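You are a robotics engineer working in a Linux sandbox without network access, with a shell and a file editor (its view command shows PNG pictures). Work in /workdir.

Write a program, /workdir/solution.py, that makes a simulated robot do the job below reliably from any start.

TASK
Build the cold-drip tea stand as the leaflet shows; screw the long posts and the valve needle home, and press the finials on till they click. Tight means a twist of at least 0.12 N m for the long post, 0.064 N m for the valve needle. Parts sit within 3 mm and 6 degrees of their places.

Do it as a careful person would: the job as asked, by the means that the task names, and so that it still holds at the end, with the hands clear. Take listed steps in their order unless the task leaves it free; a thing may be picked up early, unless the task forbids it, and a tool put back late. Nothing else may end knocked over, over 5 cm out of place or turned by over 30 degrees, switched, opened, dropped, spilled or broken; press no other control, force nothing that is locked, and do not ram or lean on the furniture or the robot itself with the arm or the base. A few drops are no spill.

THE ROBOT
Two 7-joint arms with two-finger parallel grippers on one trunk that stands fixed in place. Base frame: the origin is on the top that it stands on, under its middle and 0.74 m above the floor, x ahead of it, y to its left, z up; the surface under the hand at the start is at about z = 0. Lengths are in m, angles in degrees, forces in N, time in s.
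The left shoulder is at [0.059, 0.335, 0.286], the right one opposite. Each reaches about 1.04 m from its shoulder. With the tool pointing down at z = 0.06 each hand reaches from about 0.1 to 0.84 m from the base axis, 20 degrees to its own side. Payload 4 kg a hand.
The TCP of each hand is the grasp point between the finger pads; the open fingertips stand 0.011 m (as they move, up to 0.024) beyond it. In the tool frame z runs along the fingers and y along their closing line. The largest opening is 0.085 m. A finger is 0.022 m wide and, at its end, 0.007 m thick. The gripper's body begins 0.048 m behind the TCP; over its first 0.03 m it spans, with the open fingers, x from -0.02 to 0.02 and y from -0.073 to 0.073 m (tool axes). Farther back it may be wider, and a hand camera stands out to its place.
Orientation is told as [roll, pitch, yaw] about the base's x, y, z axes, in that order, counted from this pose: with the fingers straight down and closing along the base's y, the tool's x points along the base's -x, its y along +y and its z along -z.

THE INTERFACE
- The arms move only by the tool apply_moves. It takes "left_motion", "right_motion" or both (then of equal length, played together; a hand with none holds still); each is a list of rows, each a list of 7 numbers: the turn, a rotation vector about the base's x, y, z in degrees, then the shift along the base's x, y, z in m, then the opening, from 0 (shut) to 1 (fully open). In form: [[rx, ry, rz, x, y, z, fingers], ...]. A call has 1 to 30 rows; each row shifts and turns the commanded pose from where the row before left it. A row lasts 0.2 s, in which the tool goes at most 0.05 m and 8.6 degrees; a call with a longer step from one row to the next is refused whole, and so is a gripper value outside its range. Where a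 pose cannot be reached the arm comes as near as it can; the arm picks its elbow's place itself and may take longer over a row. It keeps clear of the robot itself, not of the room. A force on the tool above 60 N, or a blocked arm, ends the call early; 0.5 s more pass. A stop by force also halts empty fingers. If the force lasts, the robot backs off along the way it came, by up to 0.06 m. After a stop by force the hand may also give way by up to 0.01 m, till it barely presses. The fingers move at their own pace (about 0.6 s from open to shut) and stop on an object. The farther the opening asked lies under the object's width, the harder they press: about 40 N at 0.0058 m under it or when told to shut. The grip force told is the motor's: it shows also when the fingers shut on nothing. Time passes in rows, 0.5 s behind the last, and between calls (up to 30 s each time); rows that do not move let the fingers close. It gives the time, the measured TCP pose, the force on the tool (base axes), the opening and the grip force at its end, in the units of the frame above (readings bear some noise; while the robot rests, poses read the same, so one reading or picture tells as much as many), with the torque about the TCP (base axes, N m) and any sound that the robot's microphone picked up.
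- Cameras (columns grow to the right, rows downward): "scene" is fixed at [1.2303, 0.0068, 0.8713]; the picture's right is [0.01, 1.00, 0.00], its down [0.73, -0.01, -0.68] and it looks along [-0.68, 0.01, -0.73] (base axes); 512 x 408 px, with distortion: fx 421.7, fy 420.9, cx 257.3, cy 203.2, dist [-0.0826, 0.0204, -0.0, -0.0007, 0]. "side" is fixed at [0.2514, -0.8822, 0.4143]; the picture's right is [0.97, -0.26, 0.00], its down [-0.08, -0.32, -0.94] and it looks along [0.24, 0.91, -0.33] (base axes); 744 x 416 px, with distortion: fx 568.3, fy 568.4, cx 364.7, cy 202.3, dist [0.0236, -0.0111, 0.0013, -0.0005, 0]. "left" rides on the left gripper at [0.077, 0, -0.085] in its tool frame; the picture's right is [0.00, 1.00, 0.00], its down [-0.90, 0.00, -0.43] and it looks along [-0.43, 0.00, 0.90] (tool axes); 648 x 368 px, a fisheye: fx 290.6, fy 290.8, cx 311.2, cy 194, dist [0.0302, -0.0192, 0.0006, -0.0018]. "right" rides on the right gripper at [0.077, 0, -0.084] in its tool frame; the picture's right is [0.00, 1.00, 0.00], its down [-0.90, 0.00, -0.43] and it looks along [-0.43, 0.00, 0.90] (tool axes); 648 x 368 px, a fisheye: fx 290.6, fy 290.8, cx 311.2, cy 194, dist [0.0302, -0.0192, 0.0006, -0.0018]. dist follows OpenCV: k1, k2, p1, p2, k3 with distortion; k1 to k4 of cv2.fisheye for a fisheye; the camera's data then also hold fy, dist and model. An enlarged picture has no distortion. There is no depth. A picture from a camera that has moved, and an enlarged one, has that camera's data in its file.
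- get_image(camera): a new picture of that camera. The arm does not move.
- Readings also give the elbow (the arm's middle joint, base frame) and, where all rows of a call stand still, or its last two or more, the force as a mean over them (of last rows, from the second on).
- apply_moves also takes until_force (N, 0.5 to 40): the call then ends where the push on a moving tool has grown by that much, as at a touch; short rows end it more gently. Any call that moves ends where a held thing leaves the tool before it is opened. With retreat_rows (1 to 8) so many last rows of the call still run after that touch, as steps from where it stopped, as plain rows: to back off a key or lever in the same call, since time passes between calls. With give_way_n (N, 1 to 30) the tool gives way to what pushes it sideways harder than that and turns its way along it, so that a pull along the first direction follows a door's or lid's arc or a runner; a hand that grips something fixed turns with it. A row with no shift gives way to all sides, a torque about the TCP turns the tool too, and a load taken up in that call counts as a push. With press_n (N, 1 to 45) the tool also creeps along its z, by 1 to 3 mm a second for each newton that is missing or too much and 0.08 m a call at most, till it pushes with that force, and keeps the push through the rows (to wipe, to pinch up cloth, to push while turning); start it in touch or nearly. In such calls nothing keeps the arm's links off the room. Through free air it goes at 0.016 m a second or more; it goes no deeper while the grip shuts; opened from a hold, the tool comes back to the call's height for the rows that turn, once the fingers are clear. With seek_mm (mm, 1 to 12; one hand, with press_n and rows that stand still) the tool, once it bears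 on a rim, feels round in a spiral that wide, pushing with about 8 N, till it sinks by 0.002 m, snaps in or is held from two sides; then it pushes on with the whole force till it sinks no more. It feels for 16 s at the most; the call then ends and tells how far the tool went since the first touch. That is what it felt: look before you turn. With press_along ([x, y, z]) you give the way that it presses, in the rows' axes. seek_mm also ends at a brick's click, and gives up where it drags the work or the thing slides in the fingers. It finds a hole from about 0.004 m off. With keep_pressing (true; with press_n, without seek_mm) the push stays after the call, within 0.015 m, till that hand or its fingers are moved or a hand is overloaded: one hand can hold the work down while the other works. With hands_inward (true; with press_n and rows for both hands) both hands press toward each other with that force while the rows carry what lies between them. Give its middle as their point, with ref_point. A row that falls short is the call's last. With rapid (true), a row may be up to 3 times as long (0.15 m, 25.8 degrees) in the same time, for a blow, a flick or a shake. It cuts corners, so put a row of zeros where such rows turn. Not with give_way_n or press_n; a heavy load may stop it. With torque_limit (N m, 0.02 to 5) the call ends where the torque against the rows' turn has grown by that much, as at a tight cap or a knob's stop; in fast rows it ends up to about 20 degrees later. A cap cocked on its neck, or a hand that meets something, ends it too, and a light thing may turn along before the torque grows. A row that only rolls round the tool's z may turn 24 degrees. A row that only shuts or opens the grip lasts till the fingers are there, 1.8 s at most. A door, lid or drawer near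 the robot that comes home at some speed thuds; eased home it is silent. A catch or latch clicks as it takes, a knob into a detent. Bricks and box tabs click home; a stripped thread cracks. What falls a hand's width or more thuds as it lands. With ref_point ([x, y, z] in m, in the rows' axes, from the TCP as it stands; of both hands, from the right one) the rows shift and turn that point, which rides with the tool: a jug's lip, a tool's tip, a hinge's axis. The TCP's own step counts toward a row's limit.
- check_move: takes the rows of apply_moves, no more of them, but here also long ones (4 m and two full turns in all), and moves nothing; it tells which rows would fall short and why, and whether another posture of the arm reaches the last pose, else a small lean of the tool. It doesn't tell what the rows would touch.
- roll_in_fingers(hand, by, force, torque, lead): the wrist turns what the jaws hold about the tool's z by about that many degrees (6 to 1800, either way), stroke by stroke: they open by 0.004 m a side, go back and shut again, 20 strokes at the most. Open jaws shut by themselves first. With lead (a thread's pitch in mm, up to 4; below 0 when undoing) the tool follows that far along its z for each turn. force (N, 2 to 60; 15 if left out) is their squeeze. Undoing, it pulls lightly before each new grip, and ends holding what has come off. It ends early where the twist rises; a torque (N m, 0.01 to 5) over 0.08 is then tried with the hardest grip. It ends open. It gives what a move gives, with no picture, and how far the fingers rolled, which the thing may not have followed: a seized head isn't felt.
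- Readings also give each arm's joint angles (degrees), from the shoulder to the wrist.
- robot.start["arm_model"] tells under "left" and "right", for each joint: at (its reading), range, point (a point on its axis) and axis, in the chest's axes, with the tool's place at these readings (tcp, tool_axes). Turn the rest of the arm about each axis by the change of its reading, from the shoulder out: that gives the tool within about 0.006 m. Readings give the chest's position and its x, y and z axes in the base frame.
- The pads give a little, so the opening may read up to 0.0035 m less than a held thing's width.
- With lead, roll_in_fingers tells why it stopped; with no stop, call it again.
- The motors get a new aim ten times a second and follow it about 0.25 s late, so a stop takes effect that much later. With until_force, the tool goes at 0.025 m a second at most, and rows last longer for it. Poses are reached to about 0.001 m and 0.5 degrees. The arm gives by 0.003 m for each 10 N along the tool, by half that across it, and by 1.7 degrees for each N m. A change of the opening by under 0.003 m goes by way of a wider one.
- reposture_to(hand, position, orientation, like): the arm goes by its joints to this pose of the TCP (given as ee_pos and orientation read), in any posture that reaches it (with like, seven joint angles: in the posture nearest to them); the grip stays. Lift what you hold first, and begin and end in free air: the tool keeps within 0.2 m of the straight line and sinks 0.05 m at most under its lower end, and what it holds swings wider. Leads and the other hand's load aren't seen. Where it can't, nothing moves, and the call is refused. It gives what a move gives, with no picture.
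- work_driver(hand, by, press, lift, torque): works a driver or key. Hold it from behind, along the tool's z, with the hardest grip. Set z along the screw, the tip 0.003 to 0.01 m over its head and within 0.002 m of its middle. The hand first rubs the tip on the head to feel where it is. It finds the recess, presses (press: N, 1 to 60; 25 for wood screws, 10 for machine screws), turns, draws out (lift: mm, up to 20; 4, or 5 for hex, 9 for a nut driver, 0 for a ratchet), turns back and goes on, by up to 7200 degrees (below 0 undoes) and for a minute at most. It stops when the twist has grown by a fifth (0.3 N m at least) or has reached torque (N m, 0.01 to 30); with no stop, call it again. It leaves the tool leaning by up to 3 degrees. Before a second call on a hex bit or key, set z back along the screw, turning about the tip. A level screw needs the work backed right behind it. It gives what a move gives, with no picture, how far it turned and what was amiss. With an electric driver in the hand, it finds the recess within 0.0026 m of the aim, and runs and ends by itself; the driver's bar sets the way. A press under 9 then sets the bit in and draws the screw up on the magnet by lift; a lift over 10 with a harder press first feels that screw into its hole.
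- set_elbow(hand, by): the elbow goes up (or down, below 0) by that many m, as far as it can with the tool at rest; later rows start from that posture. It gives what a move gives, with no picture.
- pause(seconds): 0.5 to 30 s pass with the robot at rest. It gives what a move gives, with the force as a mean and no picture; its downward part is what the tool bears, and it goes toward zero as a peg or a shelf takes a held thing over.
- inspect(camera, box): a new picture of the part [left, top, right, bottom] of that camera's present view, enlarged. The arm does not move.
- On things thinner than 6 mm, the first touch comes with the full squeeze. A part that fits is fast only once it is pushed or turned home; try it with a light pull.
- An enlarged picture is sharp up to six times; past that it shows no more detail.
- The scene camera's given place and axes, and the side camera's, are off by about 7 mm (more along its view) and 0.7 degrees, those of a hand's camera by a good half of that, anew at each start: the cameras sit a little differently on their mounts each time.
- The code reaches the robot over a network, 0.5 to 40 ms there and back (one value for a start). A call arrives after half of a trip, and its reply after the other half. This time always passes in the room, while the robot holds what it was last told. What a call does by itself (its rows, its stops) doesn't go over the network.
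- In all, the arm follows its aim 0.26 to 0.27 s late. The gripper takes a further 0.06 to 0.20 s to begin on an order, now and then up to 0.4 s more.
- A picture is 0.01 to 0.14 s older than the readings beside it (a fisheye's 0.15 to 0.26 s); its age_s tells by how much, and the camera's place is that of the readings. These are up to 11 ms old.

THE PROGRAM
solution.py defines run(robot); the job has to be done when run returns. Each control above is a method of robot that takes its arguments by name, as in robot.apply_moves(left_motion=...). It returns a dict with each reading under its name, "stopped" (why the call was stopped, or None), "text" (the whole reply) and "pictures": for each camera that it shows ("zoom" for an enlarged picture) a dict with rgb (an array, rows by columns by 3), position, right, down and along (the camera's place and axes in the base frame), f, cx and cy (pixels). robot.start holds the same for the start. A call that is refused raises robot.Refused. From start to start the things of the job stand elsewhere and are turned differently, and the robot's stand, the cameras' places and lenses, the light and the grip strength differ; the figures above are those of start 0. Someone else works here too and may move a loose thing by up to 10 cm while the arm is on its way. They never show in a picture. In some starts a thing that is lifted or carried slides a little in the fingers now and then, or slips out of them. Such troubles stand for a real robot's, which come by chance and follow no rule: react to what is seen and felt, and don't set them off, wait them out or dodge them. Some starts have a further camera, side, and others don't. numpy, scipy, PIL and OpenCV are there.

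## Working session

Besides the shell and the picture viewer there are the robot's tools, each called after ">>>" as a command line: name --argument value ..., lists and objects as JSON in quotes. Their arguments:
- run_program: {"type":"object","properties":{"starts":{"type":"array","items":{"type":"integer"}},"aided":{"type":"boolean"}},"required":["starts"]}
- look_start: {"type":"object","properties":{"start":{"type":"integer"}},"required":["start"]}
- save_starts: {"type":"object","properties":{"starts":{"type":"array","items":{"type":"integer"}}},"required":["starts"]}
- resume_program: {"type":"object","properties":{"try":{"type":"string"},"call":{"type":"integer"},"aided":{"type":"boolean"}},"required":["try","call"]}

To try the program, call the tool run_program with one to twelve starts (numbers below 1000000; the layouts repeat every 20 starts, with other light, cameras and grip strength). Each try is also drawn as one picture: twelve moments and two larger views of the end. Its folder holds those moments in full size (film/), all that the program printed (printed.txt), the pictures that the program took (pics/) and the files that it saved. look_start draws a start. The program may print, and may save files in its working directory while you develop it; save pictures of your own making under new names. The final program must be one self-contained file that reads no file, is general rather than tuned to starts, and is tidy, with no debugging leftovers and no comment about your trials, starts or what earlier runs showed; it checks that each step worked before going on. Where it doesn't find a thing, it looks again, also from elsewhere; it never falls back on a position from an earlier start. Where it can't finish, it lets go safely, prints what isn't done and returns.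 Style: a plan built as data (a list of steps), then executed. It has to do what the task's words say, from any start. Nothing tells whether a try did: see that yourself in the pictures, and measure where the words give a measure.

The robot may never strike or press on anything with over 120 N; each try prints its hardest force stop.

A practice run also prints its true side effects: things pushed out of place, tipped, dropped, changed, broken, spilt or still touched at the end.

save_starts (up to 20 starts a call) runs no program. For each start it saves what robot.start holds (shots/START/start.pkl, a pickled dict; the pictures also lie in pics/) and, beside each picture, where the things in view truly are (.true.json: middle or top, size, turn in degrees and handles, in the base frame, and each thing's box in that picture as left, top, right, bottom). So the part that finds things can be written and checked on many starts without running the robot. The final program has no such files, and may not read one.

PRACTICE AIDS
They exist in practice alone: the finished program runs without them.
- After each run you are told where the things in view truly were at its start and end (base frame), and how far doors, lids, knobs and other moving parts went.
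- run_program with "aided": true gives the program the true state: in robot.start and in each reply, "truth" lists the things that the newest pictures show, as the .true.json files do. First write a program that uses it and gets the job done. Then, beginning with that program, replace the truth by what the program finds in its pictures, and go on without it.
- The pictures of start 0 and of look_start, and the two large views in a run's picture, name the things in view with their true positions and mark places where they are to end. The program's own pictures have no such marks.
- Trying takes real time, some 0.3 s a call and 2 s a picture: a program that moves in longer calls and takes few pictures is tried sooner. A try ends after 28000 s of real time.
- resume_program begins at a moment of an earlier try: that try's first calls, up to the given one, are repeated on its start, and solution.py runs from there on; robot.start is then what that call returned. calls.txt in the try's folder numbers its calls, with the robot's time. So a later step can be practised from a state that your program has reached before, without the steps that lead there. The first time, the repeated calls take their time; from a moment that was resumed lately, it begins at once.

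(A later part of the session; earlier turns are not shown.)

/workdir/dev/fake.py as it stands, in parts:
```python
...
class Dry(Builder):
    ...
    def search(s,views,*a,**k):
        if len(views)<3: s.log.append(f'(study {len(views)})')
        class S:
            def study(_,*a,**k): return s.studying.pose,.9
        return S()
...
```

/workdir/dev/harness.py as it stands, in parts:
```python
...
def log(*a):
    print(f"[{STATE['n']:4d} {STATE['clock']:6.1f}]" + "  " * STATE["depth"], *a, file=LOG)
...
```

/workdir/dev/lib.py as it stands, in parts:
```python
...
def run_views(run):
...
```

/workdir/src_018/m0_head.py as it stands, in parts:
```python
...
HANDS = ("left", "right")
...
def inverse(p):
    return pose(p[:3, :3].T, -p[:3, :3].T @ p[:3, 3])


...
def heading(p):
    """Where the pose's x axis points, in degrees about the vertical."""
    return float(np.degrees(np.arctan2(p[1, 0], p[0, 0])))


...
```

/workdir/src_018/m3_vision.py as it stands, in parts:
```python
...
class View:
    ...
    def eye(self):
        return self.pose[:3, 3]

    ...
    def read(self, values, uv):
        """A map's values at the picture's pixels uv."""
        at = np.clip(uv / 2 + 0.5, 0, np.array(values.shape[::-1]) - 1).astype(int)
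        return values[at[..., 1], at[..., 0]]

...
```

```bash
cd /workdir && ls runs | tail -15; cat lg.sh; cat dev/harness.py; cat dev/t33.py; cat dev/t27.py; cat dev/x_study.py; cat dev/studies.py
```

```text
018_start129
018_start130
018_start131
018_start133
018_start135
018_start139
019_start141
019_start143
019_start146
019_start147
019_start148
019_start151
019_start153
019_start155
019_start159
#!/bin/bash
# lg.sh run from to
awk -v a=${2:-0} -v b=${3:-99999} '{n=substr($0,2,4)+0} n>=a && n<=b' runs/$1/log.txt | grep -v 'joints allow a turn about the tool.s z of": \[[-0-9., ]*\]} \["[a-z]* joints allow[^"]*"\]$' | grep -v '> park\|< park\|< pick\|< fetch\|< carry \|< measure_load\|< measure_stand' | sed -e 's/  */ /g' -e 's/stopped in row//; s/: the force on the tool changed by as much as was.*//; s/ cpu0\.[0-9]//; s/ z=(-\?0.000,-\?0.000,1.000)//g' | cut -c1-${W:-190}
import pickle, time, traceback, resource, builtins
np.set_printoptions(precision=4, suppress=True, linewidth=200)
LOG = open("log.txt", "w", buffering=1)
TEXT = open("texts.txt", "w", buffering=1)
STATE = dict(clock=0.0, truth=[], n=0, depth=0)
def log(*a):
    print(f"[{STATE['n']:4d} {STATE['clock']:6.1f}]" + "  " * STATE["depth"], *a, file=LOG)
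def say(*a):
    builtins.print(f"[{STATE['n']}]", *a); log("SAY", *a)
    STATE["said"] = STATE.get("said", 0) + 1
    if STATE["said"] > int(CFG.get("TROUBLES", 99)): raise RuntimeError("enough trouble")
def P(p):
    if p is None: return "None"
    return f"({p[0,3]*1000:.1f},{p[1,3]*1000:.1f},{p[2,3]*1000:.1f} z=({p[0,2]:.3f},{p[1,2]:.3f},{p[2,2]:.3f}) h{heading(p):.1f})"
def brief(x):
    if isinstance(x, Arm): return x.hand
    if isinstance(x, Thing): return f"{x.name}{P(x.pose)}s{x.score:.2f}"
    if isinstance(x, Step): return f"{x.part}@{x.x},{x.z}"
    if isinstance(x, Job): return f"job(st{x.stage} m{x.misses} t{x.turned:.0f})"
    if isinstance(x, Grasp): return f"Grasp(t{x.tilt} o{x.opening*1000:.0f} held{P(x.held)})"
    if isinstance(x, View): return f"view{getattr(x,'n','?')}"
    if isinstance(x, np.ndarray): return P(x) if x.shape == (4, 4) else str(x.round(4)) if x.size < 8 else "array"
    if isinstance(x, (list, tuple)): return "[" + ",".join(brief(y) for y in x) + "]" if len(x) < 5 else f"list{len(x)}"
    if isinstance(x, float): return f"{x:.3f}"
    if callable(x) or isinstance(x, (Shape, Camera, Room)): return "."
    return str(x)[:60]
class Logged:
    def __init__(s, robot):
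        s._r = robot; s.start = robot.start; s.Refused = robot.Refused
    def __getattr__(s, name):
        f = getattr(s._r, name)
        def call(**kw):
            try: r = f(**kw)
            except Exception as e:
                STATE["n"] = s._r._n - 1; log("!!", name, repr(e)[:300]); raise
            STATE["n"] = s._r._n - 1; STATE["clock"] = r.get("clock", STATE["clock"])
            if r.get("truth"): STATE["truth"] = r["truth"]
            if name == "check_move":
                if "fall short" in r["text"]: log("check_move:", r["text"][:300].replace("\n", " | "))
                return r
            if name == "inspect": return r
            if STATE["clock"] > float(CFG.get("CLOCK", 1e9)): raise RuntimeError("out of time")
            if r["stopped"] or "press_n" in kw: print(STATE["n"], r["text"], "\n", file=TEXT)
            hands = [kw["hand"]] if "hand" in kw else [h for h in HANDS if h + "_motion" in kw]
            opts = {k: (round(v, 3) if isinstance(v, float) else v) for k, v in kw.items() if "motion" not in k and k not in ("hand", "position", "orientation", "like", "press_along")}
            for h in hands:
                rows = np.array(kw.get(h + "_motion", [[0] * 7]))
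                log(f"{name[:5]} {h[0].upper()} n{len(rows)} d{(rows[:,3:6].sum(0)*1000).round(1)}", opts or "", "->", (np.array(r[h + "_ee_pos"]) * 1000).round(1), np.array(r[h + "_orientation"]).round(1),
                    f"w{r[h+'_grip_width']*1000:.1f} g{r[h+'_gripper_force']:.0f} F{np.array(r[h+'_force']).round(1)} Tz{r[h+'_torque'][2]:.2f}", "STOP " + r["stopped"] if r["stopped"] else "")
            known = ("left joints allow", "right joints allow", "clock", "left_", "right_", "chest", "stopped", "pictures", "truth", "text")
            extra = {k: v for k, v in r.items() if not k.startswith(known)}
            lines = [l for l in r["text"].split("\n") if l.strip() and not l.startswith(known)]
            if extra or lines: log("    extra", extra, lines)
            return r
        return call
def traced(cls, name, after=None, enter=False):
    f = getattr(cls, name) if isinstance(cls, type) else cls[name]
    def g(*a, **kw):
        args = " ".join(brief(x) for x in (a[1:] if isinstance(cls, type) else a))
        if enter: log(">", name, args)
        t = time.process_time(); STATE["depth"] += 1
        try: r = f(*a, **kw)
        except Trouble as e:
            STATE["depth"] -= 1; log("<", name, "TROUBLE", e); raise
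        STATE["depth"] -= 1
        log("<", name, "" if enter else args, "=", brief(r), f"cpu{time.process_time()-t:.1f}")
        if after: after(r, *a)
        return r
    setattr(cls, name, g) if isinstance(cls, type) else cls.__setitem__(name, g)
VIEWS = open("views.pkl", "wb")
_look = Arm.look
def look(s, point, radius):
    v = _look(s, point, radius); v.n = STATE["n"]
    pickle.dump(dict(n=v.n, hand=s.hand, tool=s.tool, width=s.width, mount=s.camera.mount, mat=s.camera.mat_colour, given=v.given, f=v.focal, c=v.centre,
                     load=s.load and s.load.name, held=s.held, truth=STATE["truth"], things=[(t.name, t.pose) for t in BUILDER[0].things() if t.name in SHAPES],
                     built=len(BUILDER[0].built)), VIEWS); VIEWS.flush()
    log("look", s.hand, (np.array(point) * 1000).round(), f"r{radius*1000:.0f} dist{np.linalg.norm(v.eye-point)*1000:.0f} f{v.focal:.0f}")
    return v
Arm.look = look
def near_truth(point, reach=0.03):
    T = STATE["truth"]; T = T["things"] if isinstance(T, dict) else T
    for t in T:
        d = np.array(t["centre"]) - point
        if np.linalg.norm(d) < reach: log("      truth", t["name"], (d * 1000).round(1), "yaw", t.get("yaw"), "tilt", t.get("tilt"), "z", t.get("foot_top_z"))
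def stock(r, b, *a):
    for t in b.loose: log("   ", brief(t), f"tilt{t.tilt:.0f}")
BUILDER = []
for _n in ("get_bearings", "fetch", "pick", "insert", "screw_home", "reposition", "set_down", "carry_out", "park", "finish", "lay_plinth", "put_back", "grip_from_above", "click_home"):
    if _n == "park": continue
    if hasattr(Builder, _n): traced(Builder, _n, enter=True)
traced(Builder, "take_stock", stock, enter=True)
traced(Builder, "study", lambda r, b, part: (log("      found", brief(part), f"tilt{part.tilt:.0f}"), near_truth(part.middle)), enter=True)
traced(Builder, "confirm", lambda r, b, arm, part: near_truth(part.middle))
traced(Builder, "measure_load", lambda r, b, arm, *a: (log("      held", P(arm.held)), near_truth(apply(arm.tool @ arm.held, arm.load.shape.middle))))
traced(Builder, "check_fit", lambda r, b, job: near_truth(job.part.middle, 0.012), enter=True)
for _n in ("choose_grasp", "measure_stand", "measure_seat", "calibrate_on", "hover", "room_to_turn"):
    traced(Builder, _n)
traced(globals(), "calibrate", lambda r, cam, *a: (log("      mount", (cam.mount[:3, 3] * 1000).round(2), turn_between(np.eye(4), cam.mount).round(2)), r is not None and near_truth(apply(r, SHAPES["plinth"].middle))))
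traced(Arm, "twist")
_fit_pose = fit_pose
def fit_pose(shape, views, start, *a, **kw):
    r = _fit_pose(shape, views, start, *a, **kw)
    if sys._getframe(1).f_code.co_name != "refine":
        who = sys._getframe(1).f_code.co_name; who = sys._getframe(2).f_code.co_name if who == "fit_built" else who
        log("fit", who, f"q{r[1]:.2f} d", ((r[0] - start)[:3, 3] * 1000).round(1), "rot", turn_between(start, r[0]).round(1))
    return r
import sys
class Saver(pickle.Pickler):
    def persistent_id(s, o):
        if isinstance(o, Logged): return ("robot",)
        if isinstance(o, View): return ("view",)
        if isinstance(o, type) and globals().get(o.__name__) is o and o.__module__ == Builder.__module__: return ("class", o.__name__)
        if isinstance(o, Shape):
            for k, v in SHAPES.items():
                if v is o: return ("shape", k)
class Loader(pickle.Unpickler):
    def persistent_load(s, i):
        return None if i[0] == "view" else s.robot if i[0] == "robot" else globals()[i[1]] if i[0] == "class" else SHAPES[i[1]]
_carry_out = Builder.carry_out
def carry_out(s, step):
    k = PLAN.index(step)
    if k < len(s.done): return True
    if k >= int(CFG.get("STOP", 99)): return False
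    ok = _carry_out(s, step)
    if ok:
        with open(f"ck{k+1:02d}_{STATE['n']}.pkl", "wb") as f: Saver(f).dump(s.__dict__)
    return ok
Builder.carry_out = carry_out
_init = Builder.__init__
def init(s, robot):
    BUILDER.append(s)
    if "RESUME" in CFG:
        L = Loader(open("/workdir/" + CFG["RESUME"], "rb")); L.robot = robot; s.__dict__.update(L.load()); s.done = PLAN[:len(s.done)]
        if "after_resume" in globals(): after_resume(s, robot)
    else: _init(s, robot)
Builder.__init__ = init
_run = run
def run(robot):
    global print
    print = lambda *a, **kw: builtins.print(*a, **kw) if "file" in kw else say(*a)
    t = time.process_time()
    try: _run(Logged(robot))
    except Exception:
        log(traceback.format_exc()); builtins.print(traceback.format_exc()[-900:])
    builtins.print(f"clock {STATE['clock']:.0f} calls {STATE['n']} cpu {time.process_time()-t:.0f} mem {resource.getrusage(0).ru_maxrss//1024}")
# tracking error: commanded (sum of rows) against measured, per arm
import sys,re,numpy as np
np.set_printoptions(precision=1,suppress=True)
for run in sys.argv[1:]:
    cmd={}; out={'L':[],'R':[]}
    for l in open(f'/workdir/runs/{run}/log.txt'):
        m=re.match(r'\[ *(\d+) +[\d.]+\] +(apply|repos) (\w) n(\d+) d\[(.*?)\] (.*?)-> \[(.*?)\]',l)
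        if not m: continue
        h=m[3]; d=np.array(m[5].split(),float); p=np.array(m[7].split(),float)
        if h not in cmd or 'STOP' in l or 'press_n' in l or m[2]=='repos': cmd[h]=p; continue
        cmd[h]=cmd[h]+d
        if np.linalg.norm(d)>1 and 'until' not in l: out[h].append((int(m[1]),p-cmd[h]))
    for h in 'LR':
        e=np.array([x for _,x in out[h]]); 
        if len(e)<2: continue
        n=np.linalg.norm(e,axis=1); s=np.linalg.norm(np.diff(e,axis=0),axis=1)
        print(run,h,len(e),'median %.1f p90 %.1f max %.1f | step median %.1f p90 %.1f max %.1f'%(np.median(n),np.percentile(n,90),n.max(),np.median(s),np.percentile(s,90),s.max()),[ (k,x.round(1).tolist()) for k,x in out[h] if np.linalg.norm(x)>3.2][:4])
exec(open('/workdir/dev/lib.py').read()); exec(open('/workdir/dev/studies.py').read())
import time
TABLES={}
def table_of(run):
    if run not in TABLES:
        D=list(run_views(run).values()); last={d['hand']:d for d in D[:18]}
        TABLES[run]=Table([load_view(run,dict(d,mount=last[d['hand']]['mount'],mat=last[d['hand']]['mat'])) for d in D[:6]])
    return TABLES[run]
S=studies(sys.argv[1]+'_start*',name=sys.argv[2] if len(sys.argv)>2 and sys.argv[2]!='all' else None)
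pick=[int(a) for a in sys.argv[3:]]
for k,s in enumerate(S):
    if pick and k not in pick: continue
    vs=study_views(s); t=s['truth']; t0=time.time(); spot=s['spot'][:2]
    d=vs[-1].d; things=[Thing(n,p) for n,p in d['things'] if n in GRIPS]
    things=[x for x in things if not (x.name==s['name'] and np.linalg.norm(x.middle-s['spot'])<0.003)]
    built=things[len(things)-d['built']:] if d['built'] else []
    search=Search(vs,table_of(s['run']),spot-0.04,spot+0.04,0.002,[(b.shape,b.pose) for b in built])
    for x in things: search.claim(x)
    place,score=search.study(s['name']) if hasattr(search,'study') else search.find(s['name'],count=12,reach=0.008,enough=0.85)
    if place is None: print(k,s['run'][-3:],s['views'][0],s['name'],'NONE',t and t['tilt']); continue
    tilt=angle(place[:3,2],UP); e=np.linalg.norm(apply(place,SHAPES[s['name']].middle)-t['centre'])*1000 if t else -1
    bad=(not t and score>SURE) or t and (e>3 or abs(tilt-t['tilt'])>6 or score<SURE)
    print(k,s['run'][-3:],s['views'][0],s['name'],f"s{score:.2f} e{e:.1f} T{tilt:.0f}/{t and t['tilt']} {time.time()-t0:.1f}s",'BAD' if bad else '',flush=True)
_finish = Builder.finish
def finish(s):
    for part in sorted(s.loose, key=lambda p: (p.pose[1, 3] > 0, p.pose[0, 3])):
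        if part.score and (part.name not in ("long post", "shelf") or np.random.rand() < 0.3):
            keep = part.pose, part.score
            try: s.study(part)
            except Trouble as e: log("TROUBLE", e)
            if not part.score: part.pose, part.score = keep
Builder.finish = finish
# labelled studies from runs: list of dict(run,name,views(n),truth)
import re
def studies(pattern='017_start*',name=None):
    out=[]
    for path in sorted(glob.glob(f'/workdir/runs/{pattern}/log.txt')):
        run=path.split('/')[-2]; cur=None
        for l in open(path):
            m=re.match(r'\[ *(\d+) +[\d.]+\] +(.*)',l)
            if not m: continue
            n,t=int(m[1]),m[2]
            if t.startswith('> study'):
                mm=re.match(r'> study ([a-z ]+)\((.*?),(.*?),(.*?) z=\((.*?)\)',t); cur=dict(run=run,name=mm[1],views=[],at=np.array([float(x) for x in mm.groups()[1:4]])*MM)
            elif cur is not None and t.startswith('look'):
                cur['views'].append(n); cur['spot']=np.array([float(x) for x in re.search(r'\[(.*?)\]',t)[1].split()])*MM
            elif cur is not None and t.startswith('found'):
                if cur['views'] and (not name or cur['name']==name): out.append(cur)
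                cur=None
    return out
_RV={}
def study_views(s):
    if s['run'] not in _RV: _RV[s['run']]=run_views(s['run'])
    vs=[load_view(s['run'],_RV[s['run']][n]) for n in s['views']]
    T=[t for v in vs for t in (v.d['truth']['things'] if isinstance(v.d['truth'],dict) else v.d['truth']) if NAMES.get(t['name'])==s['name']]
    T=[t for t in T if np.linalg.norm(np.array(t['centre'])-s['spot'])<0.05]
    s['truth']=min(T,key=lambda t:np.linalg.norm(np.array(t['centre'])-s['spot'])) if T else None
    return vs
def crop(v,point,half,items=(),size=300):
    uv=v.project(point); r=half*v.focal/np.linalg.norm(v.eye-point); k=size/(2*r)
    im=cv2.warpAffine(v.image[:,:,::-1],np.float32([[k,0,size/2-k*uv[0]],[0,k,size/2-k*uv[1]]]),(size,size),flags=cv2.INTER_CUBIC)
    for shape,place in items:
        for p in edges_in_view(v,shape,place).pixel: cv2.circle(im,tuple(np.round(((p-uv)*k+size/2)*16).astype(int)),12,(255,0,255),-1,cv2.LINE_AA,4)
    return im
```

```bash
cd /workdir && cat dev/lib.py; cat dev/t28.py; cat dev/sv.py; cat dev/ed.py; cat build.sh
```

```text
import pickle,glob,json,sys,os
for f in sorted(glob.glob('/workdir/src/m*.py')): exec(compile(open(f).read(),f,'exec'))
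np.set_printoptions(precision=4,suppress=True,linewidth=170)
def draw(view,items,scale=1):
    im=cv2.resize(view.image.astype(np.uint8)[:,:,::-1],None,fx=scale,fy=scale,interpolation=cv2.INTER_CUBIC).copy()
    for shape,place in items:
        uv=edges_in_view(view,shape,place).pixel
        for p in uv: cv2.circle(im,tuple(np.round(((p+.5)*scale-.5)*16).astype(int)),12,(255,0,255),-1,cv2.LINE_AA,4)
    return im
def grid(ims,cols,w,out):
    ims=[cv2.resize(i,(w,int(i.shape[0]*w/i.shape[1])),interpolation=cv2.INTER_AREA) for i in ims]
    h=max(i.shape[0] for i in ims)
    ims=[np.vstack([i,np.zeros((h-i.shape[0],w,3),np.uint8)]) for i in ims]
    while len(ims)%cols: ims.append(ims[0]*0)
    cv2.imwrite(out,np.vstack([np.hstack(ims[k:k+cols]) for k in range(0,len(ims),cols)]))
def survey(i):
    return pickle.load(open(sorted(glob.glob(f'/workdir/runs/01[12]_start{i}/survey.pkl'))[0],'rb'))
def ray(v,uv):
    d=np.r_[(np.array(uv)-v.centre)/v.focal,1]; return v.eye,unit(v.pose[:3,:3]@d)
def tri(obs):
    A=np.zeros((3,3));b=np.zeros(3)
    for v,uv in obs:
        o,d=ray(v,uv); M=np.eye(3)-np.outer(d,d); A+=M; b+=M@o
    return np.linalg.solve(A,b)
def onplane(v,uv,z):
    o,d=ray(v,uv); return o+d*(z-o[2])/d[2]
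NAMES={'stand plinth':'plinth','cork coaster':'coaster','white beaker':'beaker','stand shelf':'shelf','short post':'short post','green dripper':'dripper','leaf strainer':'strainer','red spreader':'spreader','water tank':'tank','tank lid':'lid','long post':'long post','brass finial':'finial'}
def truth(i):
    out={}
    for f in glob.glob(f'/workdir/shots/{i}/pics/*.true.json'):
        for t in json.load(open(f))['things']: out[(t['name'],tuple(t['centre']))]=dict(t,kind=NAMES[t['name']])
    return list(out.values())
def views_of(i,cams=None):
    cams=cams or {h:Camera() for h in HANDS}; out=[]
    for z in survey(i)['views'][:12]:
        T=z['tool'][z['hand']] if isinstance(z['tool'],dict) else z['tool']
        v=View(z,cams[z['hand']],T,0.085); v.hand=z['hand']; v.tag=z['tag']; out.append(v)
    for h in HANDS: cams[h].mat_colour=mat_colour([v for v in out if v.hand==h and v.tag=='survey'])
    return cams,out
def calibrated(i):
    M=pickle.load(open('/workdir/dev/mounts.pkl','rb'))[i]
    return views_of(i,{h:Camera(M[h]) for h in HANDS})
PAL={"mat":(90,60,30),"table":(60,90,90),"floor":(0,50,50),"white":(255,255,255),"black":(0,0,0),"steel":(140,140,140),"glass":(255,220,0),"wood":(120,190,240),"glossy wood":(220,200,255),"shaded wood":(40,100,180),"dark wood":(160,0,160),"brass":(0,255,255),"green":(0,200,0),"leaves":(120,255,160),"red":(0,0,255),"orange":(0,140,255)}
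def classmap(v):
    return sum(v.colours[k][...,None]/255*np.array(c) for k,c in PAL.items()).clip(0,255).astype(np.uint8)
def run_views(run):
    out={}; f=open(f'/workdir/runs/{run}/views.pkl','rb')
    while True:
        try: d=pickle.load(f)
        except EOFError: break
        out[d['n']]=d
    g=sorted(glob.glob(f'/workdir/runs/{run}/pics/*_zoom.png'),key=lambda f:int(os.path.basename(f).split('_')[0]))
    if len(g)!=len(out): print('pics',len(g),'views',len(out))
    for d,f in zip(list(out.values())[::-1],g[::-1]): d['file']=f
    return out
def load_view(run,d):
    rgb=cv2.imread(d['file'])[:,:,::-1]; G=d['given']
    v=View(dict(rgb=rgb,f=d['f'],cx=d['c'][0],cy=d['c'][1],right=G[:3,0],down=G[:3,1],along=G[:3,2],position=G[:3,3]),Camera(d['mount'],d['mat']),d['tool'],d['width']); v.d=d; v.n=d['n']
    return v
# all hypotheses of a study
exec(open('/workdir/dev/t27.py').read().split("S=studies")[0])
S=studies(sys.argv[1]+'_start*',name=sys.argv[2]); ims=[]
for k in map(int,sys.argv[3:]):
    s=S[k]; vs=study_views(s); t=s['truth']; spot=s['spot'][:2]; name=s['name']; shape=SHAPES[name]
    d=vs[-1].d; things=[Thing(n,p) for n,p in d['things'] if n in GRIPS]
    things=[x for x in things if not (x.name==s['name'] and np.linalg.norm(x.middle-s['spot'])<0.003)]
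    built=things[len(things)-d['built']:] if d['built'] else []
    search=Search(vs,table_of(s['run']),spot-0.04,spot+0.04,0.002,[(b.shape,b.pose) for b in built])
    for x in things: search.claim(x)
    maps={look: search.maps(look) for look in shape.swatches}
    R=[]; t0=time.time()
    peaks=list(search.colour_peaks(name,maps))[::4]
    for sc,sp,un,place in peaks:
        for p,floor,level,u in search.rests(name,sp,un,place):
            p,q=search.refine(shape,p,floor,level,vs,0.008)
            R.append((q,angle(place[:3,2],UP),p))
    R.sort(key=lambda r:-r[0])
    print(k,s['run'],len(vs),'views, true tilt',t['tilt'],t['foot_top_z'],f'{time.time()-t0:.1f}s')
    for cls in (0,30,90,158,180):
        q,_,p=[r for r in R if abs(r[1]-cls)<2][0]
        print(f"   T{cls}: q{q:.2f} ->T{angle(p[:3,2],UP):.0f} az{np.degrees(np.arctan2(p[1,2],p[0,2])):.0f} e{(apply(p,shape.middle)-t['centre'])*1000}")
    ims+=[crop(v,np.array(t['centre']),0.018,size=230) for v in (vs*3)[:3]]+[crop(v,np.array(t['centre']),0.018,[(shape,R[0][2])],size=230) for v in (vs*3)[:3]]
grid(ims,6,230,'pics/sv.png')
# sv.py run n1 n2 ... : views with what the program believed
exec(open('/workdir/dev/lib.py').read())
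run=sys.argv[1]; V=run_views(run); ims=[]
for n in sys.argv[2:]:
    v=load_view(run,V[int(n)]); d=v.d
    items=[(SHAPES[k],p) for k,p in d['things'] if k in GRIPS and not os.environ.get('RAW')]
    if d['load'] and not os.environ.get('RAW'): items.append((SHAPES[d['load']],d['tool']@d['held']))
    im=draw(v,items); cv2.putText(im,n,(5,20),0,.7,(0,255,255),2); ims.append(im)
c=int(os.environ.get('C',3)); grid(ims,c,min(648,1800//c),'/workdir/pics/sv.png')
def sub(f,a,b,n=1):
    f=f if '/' in f else [g for g in __import__('glob').glob('/workdir/src/'+f+'_*.py')][0]
    s=open(f).read(); assert s.count(a)>=1,(f,a); assert n==0 or s.count(a)==1,('twice',f,a); open(f,'w').write(s.replace(a,b))
#!/bin/bash
# build.sh            -> final solution.py
# build.sh dev [k=v]  -> with the logging harness (RESUME=path STOP=n)
cd /workdir
python3 - "$@" <<'P'
import glob,sys
parts=[open(f).read().strip('\n') for f in sorted(glob.glob('src/m*.py'))]
text='\n\n\n'.join(parts)+'\n'
if len(sys.argv)>1:
    cfg=dict(a.split('=',1) for a in sys.argv[2:])
    text+='\n\nCFG = '+repr(cfg)+'\n'+open('dev/harness.py').read()
    if 'EXTRA' in cfg: text+='\n'+open(cfg['EXTRA']).read()
open('solution.py','w').write(text)
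compile(text,'solution.py','exec'); print(text.count('\n'),'lines')
P
```

```bash
cd /workdir && W=230 ./lg.sh 019_start147 0 9999 | grep -n "TROUBLE\|SAY\|STOP" | head -30; echo; W=230 ./lg.sh 019_start147 55 110 | grep -v "^.\{14,22\}fit \|   s[0-9]" | head -90
```

```text
78:[ 56 111.0] apply L n9 d[ 0. 0. 65.] -> [695.3 20.4 55.9] [ -0.5 0.8 162.7] w0.0 g20 F[-0.2 -0.6 -4.2] Tz0.00 STOP  9 (left hand): the held thing left the tool; the commanded pose is now the measured one
79:[ 56 111.0] < reposition TROUBLE it slipped out of the fingers
80:[ 56 111.0] < lay_plinth TROUBLE it slipped out of the fingers
81:[ 56 111.0] SAY plinth: it slipped out of the fingers
86:[ 59 117.2] < take_stock TROUBLE the left arm did not get through (it fell short)
87:[ 59 117.2] < lay_plinth TROUBLE the left arm did not get through (it fell short)
88:[ 59 117.2] SAY plinth: the left arm did not get through (it fell short)
93:[ 62 118.9] < take_stock TROUBLE the left arm did not get through (it fell short)
94:[ 62 118.9] < lay_plinth TROUBLE the left arm did not get through (it fell short)
95:[ 62 118.9] SAY plinth: the left arm did not get through (it fell short)
100:[ 65 120.7] < take_stock TROUBLE the left arm did not get through (it fell short)
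101:[ 65 120.7] < lay_plinth TROUBLE the left arm did not get through (it fell short)
102:[ 65 120.7] SAY plinth: the left arm did not get through (it fell short)
107:[ 68 122.4] < take_stock TROUBLE the left arm did not get through (it fell short)
108:[ 68 122.4] < lay_plinth TROUBLE the left arm did not get through (it fell short)
109:[ 68 122.4] SAY plinth: the left arm did not get through (it fell short)
169: if STATE["said"] > int(CFG.get("TROUBLES", 99)): raise RuntimeError("enough trouble")

[ 55 108.4] apply L n2 d[0. 0. 0.] -> [710.4 16.7 46.5] [ 0. 5. 162.6] w65.6 g28 F[1.1 2.9 0.1] Tz-0.13 
[ 56 111.0] apply L n9 d[ 0. 0. 65.] -> [695.3 20.4 55.9] [ -0.5 0.8 162.7] w0.0 g20 F[-0.2 -0.6 -4.2] Tz0.00 STOP  9 (left hand): the held thing left the tool; the commanded pose is now the measured one
[ 56 111.0] < reposition TROUBLE it slipped out of the fingers
[ 56 111.0] < lay_plinth TROUBLE it slipped out of the fingers
[ 56 111.0] SAY plinth: it slipped out of the fingers
[ 56 111.0] > lay_plinth 
[ 56 111.0] > take_stock 
[ 58 116.4] apply L n20 d[-535.3 159.6 304.1] -> [167. 177. 384.7] [ 0. 2. 179.9] w0.0 g22 F[ 0.9 -0.3 -0.1] Tz0.03 
[ 59 117.2] apply L n1 d[ 7. -3. 24.7] -> [173.7 174.3 409.4] [ 0.3 4.1 179.9] w0.0 g23 F[ 0.2 1.5 -0.2] Tz0.00 
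[ 59 117.2] < take_stock TROUBLE the left arm did not get through (it fell short)
[ 59 117.2] < lay_plinth TROUBLE the left arm did not get through (it fell short)
[ 59 117.2] SAY plinth: the left arm did not get through (it fell short)
[ 59 117.2] > lay_plinth 
[ 59 117.2] > take_stock 
[ 61 118.2] apply L n2 d[ -7. 3. -24.7] -> [166.7 177.2 384.9] [ 0. 1.9 179.8] w85.2 g0 F[0.3 0. 0.7] Tz-0.01 
[ 62 118.9] apply L n1 d[ 6.7 -2.8 24.9] -> [173.1 174.3 409.1] [ 0.2 3.9 179.8] w85.2 g0 F[-0.5 -0.2 -0.4] Tz-0.03 
[ 62 118.9] < take_stock TROUBLE the left arm did not get through (it fell short)
[ 62 118.9] < lay_plinth TROUBLE the left arm did not get through (it fell short)
[ 62 118.9] SAY plinth: the left arm did not get through (it fell short)
[ 62 118.9] > lay_plinth 
[ 62 118.9] > take_stock 
[ 64 119.9] apply L n2 d[ -6.7 2.8 -24.9] -> [166.3 176. 383.9] [ 0. 2. 179.8] w85.2 g0 F[-0.2 0.1 0. ] Tz0.00 
[ 65 120.7] apply L n1 d[ 6.3 -4. 23.9] -> [173.1 172.6 409.1] [ 0.2 3.9 179.8] w85.2 g0 F[-0.5 0.3 0.2] Tz-0.01 
[ 65 120.7] < take_stock TROUBLE the left arm did not get through (it fell short)
[ 65 120.7] < lay_plinth TROUBLE the left arm did not get through (it fell short)
[ 65 120.7] SAY plinth: the left arm did not get through (it fell short)
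[ 65 120.7] > lay_plinth 
[ 65 120.7] > take_stock 
[ 67 121.7] apply L n2 d[ -6.3 4. -23.9] -> [166.8 176.7 384.5] [ 0. 2.2 179.9] w85.2 g0 F[-0.4 -0.1 1.1] Tz-0.02 
[ 68 122.4] apply L n1 d[ 6.8 -3.3 24.5] -> [173.2 173.5 409.8] [ 0.2 4.4 179.9] w85.2 g0 F[0.2 0. 0.1] Tz-0.01 
[ 68 122.4] < take_stock TROUBLE the left arm did not get through (it fell short)
[ 68 122.4] < lay_plinth TROUBLE the left arm did not get through (it fell short)
[ 68 122.4] SAY plinth: the left arm did not get through (it fell short)
[ 68 122.4] Traceback (most recent call last):
```

```bash
cd /workdir && python3 dev/t33.py 019_start151 018_start131 019_start141 018_start130; W=200 ./lg.sh 019_start151 0 9999 | grep "apply R\|repos R\|SAY" | head -70
```

```text
019_start151 L 61 median 2.9 p90 5.0 max 7.8 | step median 2.3 p90 4.5 max 7.1 [(8, [1.9, 0.8, -3.1]), (14, [3.0, -1.8, -2.9]), (17, [-0.2, 3.6, 0.4]), (26, [-0.2, -3.0, -2.1])]
019_start151 R 21 median 1.7 p90 3.2 max 6.2 | step median 2.2 p90 3.9 max 6.4 [(37, [1.3, -2.4, -5.6]), (75, [-0.1, -2.7, 2.2])]
018_start131 L 137 median 2.5 p90 5.6 max 7.0 | step median 2.3 p90 4.7 max 8.5 [(7, [-0.5, -1.8, -3.8]), (32, [2.1, -1.5, -2.1]), (71, [-1.2, 1.5, -3.3]), (86, [3.9, 0.3, -0.7])]
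018_start131 R 89 median 2.6 p90 4.7 max 9.4 | step median 2.8 p90 4.9 max 10.9 [(18, [-2.4, -0.2, -4.1]), (211, [-2.2, -2.0, 1.4]), (217, [-0.1, -4.3, -0.4]), (223, [2.3, -0.7, -2.9])]
019_start141 L 50 median 2.7 p90 3.8 max 4.4 | step median 1.3 p90 3.1 max 4.4 [(94, [2.6, 2.4, 0.4]), (109, [1.6, 4.1, 0.3]), (115, [2.1, 3.0, -1.2]), (118, [-1.3, 3.1, 0.5])]
019_start141 R 53 median 3.0 p90 4.6 max 5.9 | step median 1.5 p90 3.1 max 6.1 [(57, [-1.7, -2.1, 2.1]), (60, [-3.1, -1.0, 2.4]), (66, [-1.1, -2.9, 1.8]), (69, [-1.1, -2.1, 2.2])]
018_start130 L 136 median 2.4 p90 6.4 max 7.8 | step median 2.2 p90 4.1 max 7.6 [(9, [0.7, 3.9, 0.4]), (12, [1.6, 2.7, 2.3]), (15, [2.3, 3.2, 0.2]), (38, [-1.6, 1.4, -2.6])]
018_start130 R 68 median 3.2 p90 7.1 max 8.4 | step median 1.9 p90 4.4 max 8.6 [(18, [-0.6, 4.3, 0.6]), (21, [-0.4, 2.7, -1.9]), (24, [-2.2, 2.6, -2.2]), (27, [-2.3, -1.9, -2.5])]
[ 2 3.5] apply R n5 d[ 0. 0. 35.5] -> [ 377. -264.1 370.7] [0. 0. 0.] w85.1 g0 F[-0.2 -0.2 0.3] Tz0.01 
[ 4 10.2] apply R n30 d[ -38.1 -198.4 15.9] -> [ 338.8 -464. 385.9] [ -0.2 -0.1 143.1] w85.1 g0 F[ 0.4 0. -0.5] Tz-0.04 
[ 5 12.8] apply R n10 d[133.1 8.1 5.2] -> [ 471.8 -455.5 392. ] [-0.2 0. 72.9] w85.1 g0 F[ 0.5 0.2 -0.4] Tz0.01 
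[ 6 17.1] repos R n1 d[0 0 0] -> [ 472. -454.3 391.3] [ -0.2 0. 162.8] w85.1 g0 F[-0.1 -0.2 -0.3] Tz-0.02 
[ 18 30.1] SAY plinth: the left arm did not get through (it fell short)
[ 31 45.0] apply R n18 d[-312. 274.3 28.7] -> [ 159.1 -180.2 420. ] [ 0.1 -0.1 -179.9] w85.1 g0 F[0.5 0. 0.9] Tz-0.04 
[ 34 47.3] apply R n8 d[260.9 0.2 -60. ] -> [ 421.3 -181.9 359. ] [ 0.1 0. -179.9] w85.1 g0 F[-0.7 -0.2 -0.3] Tz0.02 
[ 37 49.1] apply R n6 d[169.1 -18.2 -21.4] -> [ 591.3 -200.4 333. ] [ -3.1 14.7 179.8] w85.1 g0 F[-0.8 0.4 0.3] Tz0.00 
[ 40 55.8] apply R n9 d[-119.3 -254. 58.7] -> [ 470.2 -452.7 397.6] [ -0.2 0.1 162.9] w85.1 g0 F[0.7 1.1 0.8] Tz0.01 
[ 45 59.9] apply R n2 d[ 1.8 -1.7 -5.9] -> [ 472.3 -454.6 392.9] [ -0.1 0.1 162.9] w85.1 g0 F[ 0.1 -0.2 0.3] Tz-0.01 
[ 56 76.1] apply R n15 d[ 7.3 547.9 -67.9] -> [479.8 93.5 325.5] [ 0. -0.1 97.9] w85.1 g0 F[ 0.9 0.4 -0.5] Tz-0.03 
[ 59 78.7] apply R n10 d[ -32.9 -28.1 -110.5] -> [447.3 64.8 213. ] [ 0.2 0. 163.1] w85.1 g0 F[0. 0.1 0.4] Tz0.00 
[ 62 82.6] apply R n13 d[ 26.2 -49.4 22. ] -> [473.4 16.8 235.6] [ -0.1 0.1 -107.1] w85.1 g0 F[-0.2 -0.1 0.1] Tz-0.01 
[ 65 110.6] apply R n10 d[226.1 -96.8 -93.1] -> [697.4 -81.2 139.5] [ 11.6 9.7 -106.1] w85.1 g0 F[ 0.2 0.5 -0.7] Tz0.01 
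[ 68 113.8] apply R n13 d[27.1 61.1 28.9] -> [726.2 -19. 169.2] [ -0.1 -25.1 -37.2] w85.1 g0 F[ 0. -0.4 0.3] Tz0.00 
[ 71 120.4] apply R n30 d[ 3.1 -20.4 -0.6] -> [729.4 -40.9 169.7] [-18.8 -6.3 118.5] w85.1 g0 F[ 0.8 -0.4 0. ] Tz0.03 
[ 72 122.8] apply R n9 d[ 0.8 -5.4 -0.2] -> [730.9 -46.1 170.5] [ 0. -25. 62.9] w85.1 g0 F[ 0.3 -0.3 0.2] Tz0.00 
[ 75 127.7] apply R n9 d[ 47.4 109. -38.1] -> [777.5 61.5 134.1] [-18.8 -23.8 67. ] w85.1 g0 F[ 0.6 0.1 -0.1] Tz-0.02 
[ 78 130.9] apply R n13 d[ -9.6 -48.1 -2.4] -> [768.2 15.2 129.6] [-29.7 -14. 142.9] w85.1 g0 F[0.2 0.6 0.5] Tz0.02 
[ 81 135.1] apply R n18 d[-53.8 9.3 44.2] -> [713.1 25.7 173.3] [ 18.9 15.8 -128.6] w85.1 g0 F[-0.1 0. -0.3] Tz-0.02 
[ 84 139.8] apply R n14 d[-240.4 -11.3 -78.3] -> [471.2 12.5 94.8] [ 0. 0.1 -107.3] w85.1 g0 F[ 0.3 -0.1 0.4] Tz0.01 
[ 87 143.0] apply R n13 d[-25. 51.9 0.2] -> [448.8 63.5 96.4] [ -0.2 0. 163.3] w85.1 g0 F[-1. -0.1 -1.2] Tz0.00 
[ 90 145.6] apply R n10 d[30. 28.8 -1.4] -> [479. 93.2 95.4] [ 0.1 0.1 97.9] w85.1 g0 F[-0.6 0.8 0.3] Tz0.02 
[ 93 150.2] apply R n19 d[ -7. -547.6 296.3] -> [ 470.1 -454. 390.4] [ 0. 0.1 162.9] w85.1 g0 F[-0.6 -0.3 0.5] Tz0.01 
[ 102 160.5] SAY Not done: long post, long post, coaster, beaker, shelf, dripper, strainer, spreader, short post, short post, shelf, finial, finial, tank, needle, lid
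```

```bash
cd /workdir && cat > dev/t34.py <<'E'
# does the tool move between the reading and the picture?  and error of guarded moves after a resync
exec(open('/workdir/dev/lib.py').read()); import re
for run in sys.argv[1:]:
    V=list(run_views(run).values())
    for h in HANDS:
        rel=np.array([(inverse(d['tool'])@d['given']) for d in V if d['hand']==h])
        if not len(rel): continue
        ref=np.median(rel[:,:3,3],0); e=np.linalg.norm(rel[:,:3,3]-ref,axis=1)*1000
        print(run,h,len(e),'reading->picture mm: median %.2f p90 %.2f max %.2f'%(np.median(e),np.percentile(e,90),e.max()))
    prev={};E=[]
    for l in open(f'/workdir/runs/{run}/log.txt'):
        m=re.match(r'\[ *(\d+) +[\d.]+\] +(apply|repos) (\w) n(\d+) d\[(.*?)\] (.*?)-> \[(.*?)\]',l)
        if not m: continue
        h=m[3]; d=np.array(m[5].split(),float); p=np.array(m[7].split(),float)
        if 'until' in l and 'STOP' not in l and h in prev and prev[h][1]: E.append((int(m[1]),p-prev[h][0]-d))
        prev[h]=(p,'until' not in l and 'press' not in l)
    if E:
        n=np.array([np.linalg.norm(e) for _,e in E]); print('   guarded',len(n),'median %.1f p90 %.1f max %.1f'%(np.median(n),np.percentile(n,90),n.max()),[(k,e.round(1).tolist()) for k,e in E if np.linalg.norm(e)>2.5][:8])
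E
python3 dev/t34.py 018_start131 018_start130 018_start124 018_start135 019_start151
```

```text
018_start131 left 85 reading->picture mm: median 1.14 p90 1.93 max 2.29
018_start131 right 72 reading->picture mm: median 0.55 p90 0.78 max 1.11
   guarded 7 median 2.4 p90 4.1 max 4.5 [(140, [-2.7, 2.7, -0.7]), (183, [2.7, 0.8, 0.8]), (213, [0.8, 3.7, -2.5])]
018_start130 left 66 reading->picture mm: median 0.57 p90 1.75 max 2.20
018_start130 right 34 reading->picture mm: median 0.48 p90 0.80 max 1.03
   guarded 39 median 2.3 p90 3.4 max 4.6 [(120, [0.7, 2.4, -0.4]), (172, [-0.7, 2.4, 0.9]), (178, [2.2, -1.4, 1.4]), (255, [-1.0, -3.7, -1.9]), (261, [-2.3, 0.3, -1.8]), (272, [-1.1, -0.6, 2.2]), (281, [-0.7, 0.8, 2.7]), (313, [-2.2, 1.6, -0.1])]
018_start124 left 89 reading->picture mm: median 0.61 p90 1.59 max 1.90
018_start124 right 38 reading->picture mm: median 0.43 p90 0.67 max 0.83
   guarded 44 median 1.7 p90 2.8 max 3.5 [(181, [2.8, -1.1, 1.8]), (198, [-1.3, 2.4, 0.5]), (331, [2.9, 1.7, 0.7]), (399, [-0.9, -2.5, -0.9]), (491, [2.2, -1.2, 1.0]), (550, [1.7, -1.0, 1.7]), (692, [1.8, -0.5, -2.6])]
018_start135 left 61 reading->picture mm: median 0.82 p90 1.47 max 2.09
018_start135 right 40 reading->picture mm: median 0.47 p90 0.77 max 1.03
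   guarded 43 median 2.2 p90 3.9 max 6.4 [(89, [3.3, 0.3, -1.4]), (188, [3.0, -1.3, 0.1]), (194, [-3.8, -0.8, 0.8]), (262, [-1.4, -2.6, -0.8]), (268, [-0.3, 3.3, 0.4]), (279, [1.1, -6.1, 1.6]), (302, [-1.7, 1.4, 1.6]), (313, [-3.3, -0.9, 2.1])]
019_start151 left 51 reading->picture mm: median 1.03 p90 1.68 max 1.98
019_start151 right 15 reading->picture mm: median 0.52 p90 0.87 max 1.13
```

```bash
cd /workdir && cat > dev/t35.py <<'E'
exec(open('/workdir/dev/lib.py').read()); import re
for run in sys.argv[1:]:
    V=list(run_views(run).values())
    for h in HANDS:
        D=[d for d in V if d['hand']==h]
        A=np.concatenate([np.c_[d['tool'][:3,:3],np.eye(3)] for d in D]); b=np.concatenate([d['given'][:3,3]-d['tool'][:3,3] for d in D])
        x=np.linalg.lstsq(A,b,rcond=None)[0]; r=(b-A@x).reshape(-1,3)*1000
        print(run,h,(x*1000).round(2),'res rms',r.std(0).round(2),'max',np.abs(r).max(0).round(2))
        if h=='left' and run==sys.argv[1]:
            for d,e in list(zip(D,r))[:25]: print(d['n'],e.round(2),(d['tool'][:3,3]*1000).round(),d['tool'][:3,2].round(2),round(heading(d['tool'])))
E
python3 dev/t35.py 018_start131 018_start130 018_start124; ls runs/018_start131 | head -30; head -c 600 runs/018_start131/calls.txt
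```

```text
018_start131 left [ 76.83   0.01 -84.66   0.68  -0.95   0.9 ] res rms [0.16 0.16 0.14] max [0.31 0.36 0.33]
8 [ 0.08 -0.19  0.17] [160. 178. 356.] [ 0. -0. -1.] 0
11 [-0.16  0.09 -0.03] [422. 184. 362.] [-0.  0. -1.] 0
14 [ 0.09 -0.02 -0.05] [590. 198. 342.] [ 0.25 -0.06 -0.97] 1
30 [-0.25 -0.23  0.11] [474.  83. 326.] [-0.  0. -1.] -73
33 [0.03 0.02 0.14] [454.  39. 213.] [-0.  0. -1.] 17
36 [-0.02  0.14  0.27] [501.  11. 236.] [ 0.  0. -1.] 107
72 [-0.21  0.15 -0.13] [494.  18.  94.] [-0.  0. -1.] 107
75 [ 0.06 -0.11 -0.19] [448.  38.  96.] [-0. -0. -1.] 17
78 [0.1  0.13 0.07] [474.  92.  95.] [ 0.  0. -1.] -73
81 [-0.01  0.18 -0.16] [251. -82. 168.] [ 0.  0. -1.] -90
87 [-0.07  0.02  0.17] [540. 145. 145.] [ 0.  0. -1.] -90
127 [-0.   -0.05 -0.09] [540.  66. 222.] [ 0.  0. -1.] 98
133 [ 0.14  0.01 -0.03] [ 204. -132.  164.] [-0.    0.01 -1.  ] 52
139 [0.28 0.02 0.14] [407. -32. 150.] [ 0. -0. -1.] 45
179 [-0.16 -0.12 -0.23] [430. -42. 284.] [ 0.  0. -1.] 84
182 [ 0.3   0.07 -0.09] [597.   5. 101.] [ 0. -0. -1.] 82
188 [0.3  0.08 0.14] [488.  51.  75.] [-0.01  0.01 -1.  ] 75
196 [0.16 0.01 0.14] [463.  20. 114.] [-0.    0.01 -1.  ] 50
199 [ 0.05 -0.03  0.09] [683. -48. 147.] [ 0.23 -0.13 -0.96] 50
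202 [-0.16  0.15 -0.03] [715. -57. 152.] [ 0.23 -0.12 -0.97] 94
206 [ 0.25 -0.13  0.09] [743.   5. 156.] [ 0.23 -0.12 -0.96] -144
229 [-0.06 -0.3   0.01] [159. 178. 420.] [ 0.  0. -1.] 0
232 [-0.21 -0.25 -0.06] [418. 181. 361.] [-0.  0. -1.] 0
235 [-0.22 -0.12  0.06] [594. 202. 336.] [ 0.25 -0.06 -0.97] 1
238 [ 0.27 -0.02 -0.16] [238. 133. 360.] [ 0. -0. -1.] -160
018_start131 right [ 76.85  -0.01 -84.63  -0.13  -0.53   0.34] res rms [0.15 0.17 0.16] max [0.35 0.51 0.46]
018_start130 left [ 76.84   0.01 -84.48   0.2   -1.     0.98] res rms [0.14 0.17 0.17] max [0.32 0.37 0.44]
018_start130 right [ 76.84  -0.01 -84.62  -0.31  -0.37   0.27] res rms [0.16 0.17 0.16] max [0.32 0.38 0.39]
018_start124 left [ 76.84  -0.   -84.67  -0.71  -0.62   0.69] res rms [0.16 0.17 0.15] max [0.43 0.51 0.42]
018_start124 right [ 76.8    0.03 -84.53  -0.43   0.06   0.34] res rms [0.18 0.19 0.14] max [0.37 0.53 0.34]
calls.txt
ck01_78.pkl
ck02_127.pkl
ck03_179.pkl
ck04_196.pkl
film
film.png
log.txt
pics
printed.txt
solution.py
texts.txt
views.pkl
1 3.2 s apply_moves
2 5.9 s apply_moves
3 6.0 s check_move
4 11.7 s apply_moves
5 13.4 s reposture_to
6 13.5 s check_move
7 19.2 s apply_moves
8 19.2 s inspect
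9 19.3 s check_move
10 21.4 s apply_moves
11 21.4 s inspect
12 21.5 s check_move
13 23.2 s apply_moves
14 23.2 s inspect
15 23.2 s check_move
16 25.5 s apply_moves
17 25.7 s check_move
18 29.9 s apply_moves
19 29.9 s inspect
20 29.9 s check_move
21 32.0 s apply_moves
22 32.0 s inspect
23 32.1 s check_move
24 33.8 s apply_moves
25 33.8 s inspect
26 37.6 s check_move
27 39.9 s apply_moves
28 40.0 s check_move
29 43.1 s apply_moves
30 43.1
```

```bash
cd /workdir && cat > dev/t36.py <<'E'
import sys,re,numpy as np
for run in sys.argv[1:]:
    L=open(f'/workdir/runs/{run}/log.txt').read().split('\n'); E={'left':[],'right':[]}
    for a,b in zip(L,L[1:]):
        m=re.search(r'< confirm (\w+) ([a-z ]+)\(.*= True',a); t=re.search(r'truth ([a-z ]+) \[(.*?)\]',b)
        if m and t: E[m[1]].append(np.array(t[2].split(),float))
    for h,e in E.items():
        if e: print(run,h,len(e),'truth - measured',np.median(e,0).round(2),'sd',np.std(e,0).round(2))
E
python3 dev/t36.py 018_start131 018_start130 018_start124 018_start125 018_start129 018_start135 018_start133;  python3 dev/t35.py 018_start125 018_start129 018_start135 018_start133 | grep rms
```

```text
018_start131 left 3 truth - measured [-0.4  1.4  0. ] sd [0.26 0.68 0.05]
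018_start131 right 1 truth - measured [0.3 1.6 0.1] sd [0. 0. 0.]
018_start130 left 14 truth - measured [ 0.05  1.4  -0.05] sd [0.56 0.46 5.93]
018_start130 right 5 truth - measured [0.1 0.9 0.1] sd [0.65 0.47 0.31]
018_start124 left 21 truth - measured [1.5 0.3 0.1] sd [0.86 0.72 4.95]
018_start124 right 2 truth - measured [0.5  0.45 0.  ] sd [1.2  0.85 0.  ]
018_start125 left 16 truth - measured [ 0.75 -0.9   0.05] sd [0.63 0.56 5.61]
018_start125 right 2 truth - measured [ 0.3  -0.25 -0.15] sd [0.4  0.05 0.05]
018_start129 left 15 truth - measured [ 1.1 -0.6  0. ] sd [0.6  0.63 5.77]
018_start129 right 5 truth - measured [0.4 0.  0.1] sd [0.55 0.47 0.23]
018_start135 left 14 truth - measured [1.35 0.45 0.1 ] sd [0.52 0.51 0.35]
018_start135 right 7 truth - measured [ 0.4 -0.8  0. ] sd [0.42 0.77 0.18]
018_start133 left 14 truth - measured [-0.4   0.9   0.15] sd [1.88 0.7  6.35]
018_start133 right 4 truth - measured [0.  1.  0.1] sd [0.79 0.48 0.17]
018_start125 left [ 76.86   0.03 -84.52  -0.73   0.95   1.02] res rms [0.17 0.16 0.13] max [0.5  0.38 0.29]
018_start125 right [ 75.82   0.06 -82.38   0.09   0.57   0.51] res rms [0.16 0.16 0.17] max [0.35 0.39 0.42]
018_start129 left [ 76.82   0.03 -84.54  -0.51   0.79   0.83] res rms [0.17 0.14 0.19] max [0.48 0.37 0.5 ]
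018_start129 right [ 76.78  -0.04 -84.83   0.14   0.43   0.03] res rms [0.14 0.17 0.16] max [0.39 0.44 0.41]
018_start135 left [ 76.85  -0.01 -84.49  -1.05  -0.14   1.01] res rms [0.14 0.16 0.17] max [0.4  0.47 0.43]
018_start135 right [ 76.79  -0.01 -84.4   -0.31   0.27   0.57] res rms [0.18 0.15 0.15] max [0.5  0.34 0.33]
018_start133 left [ 76.81   0.01 -84.58   0.66  -0.72   0.83] res rms [0.19 0.18 0.21] max [0.41 0.42 0.5 ]
018_start133 right [ 76.78  -0.03 -84.81  -0.03  -0.45   0.09] res rms [0.15 0.2  0.17] max [0.32 0.42 0.46]
```

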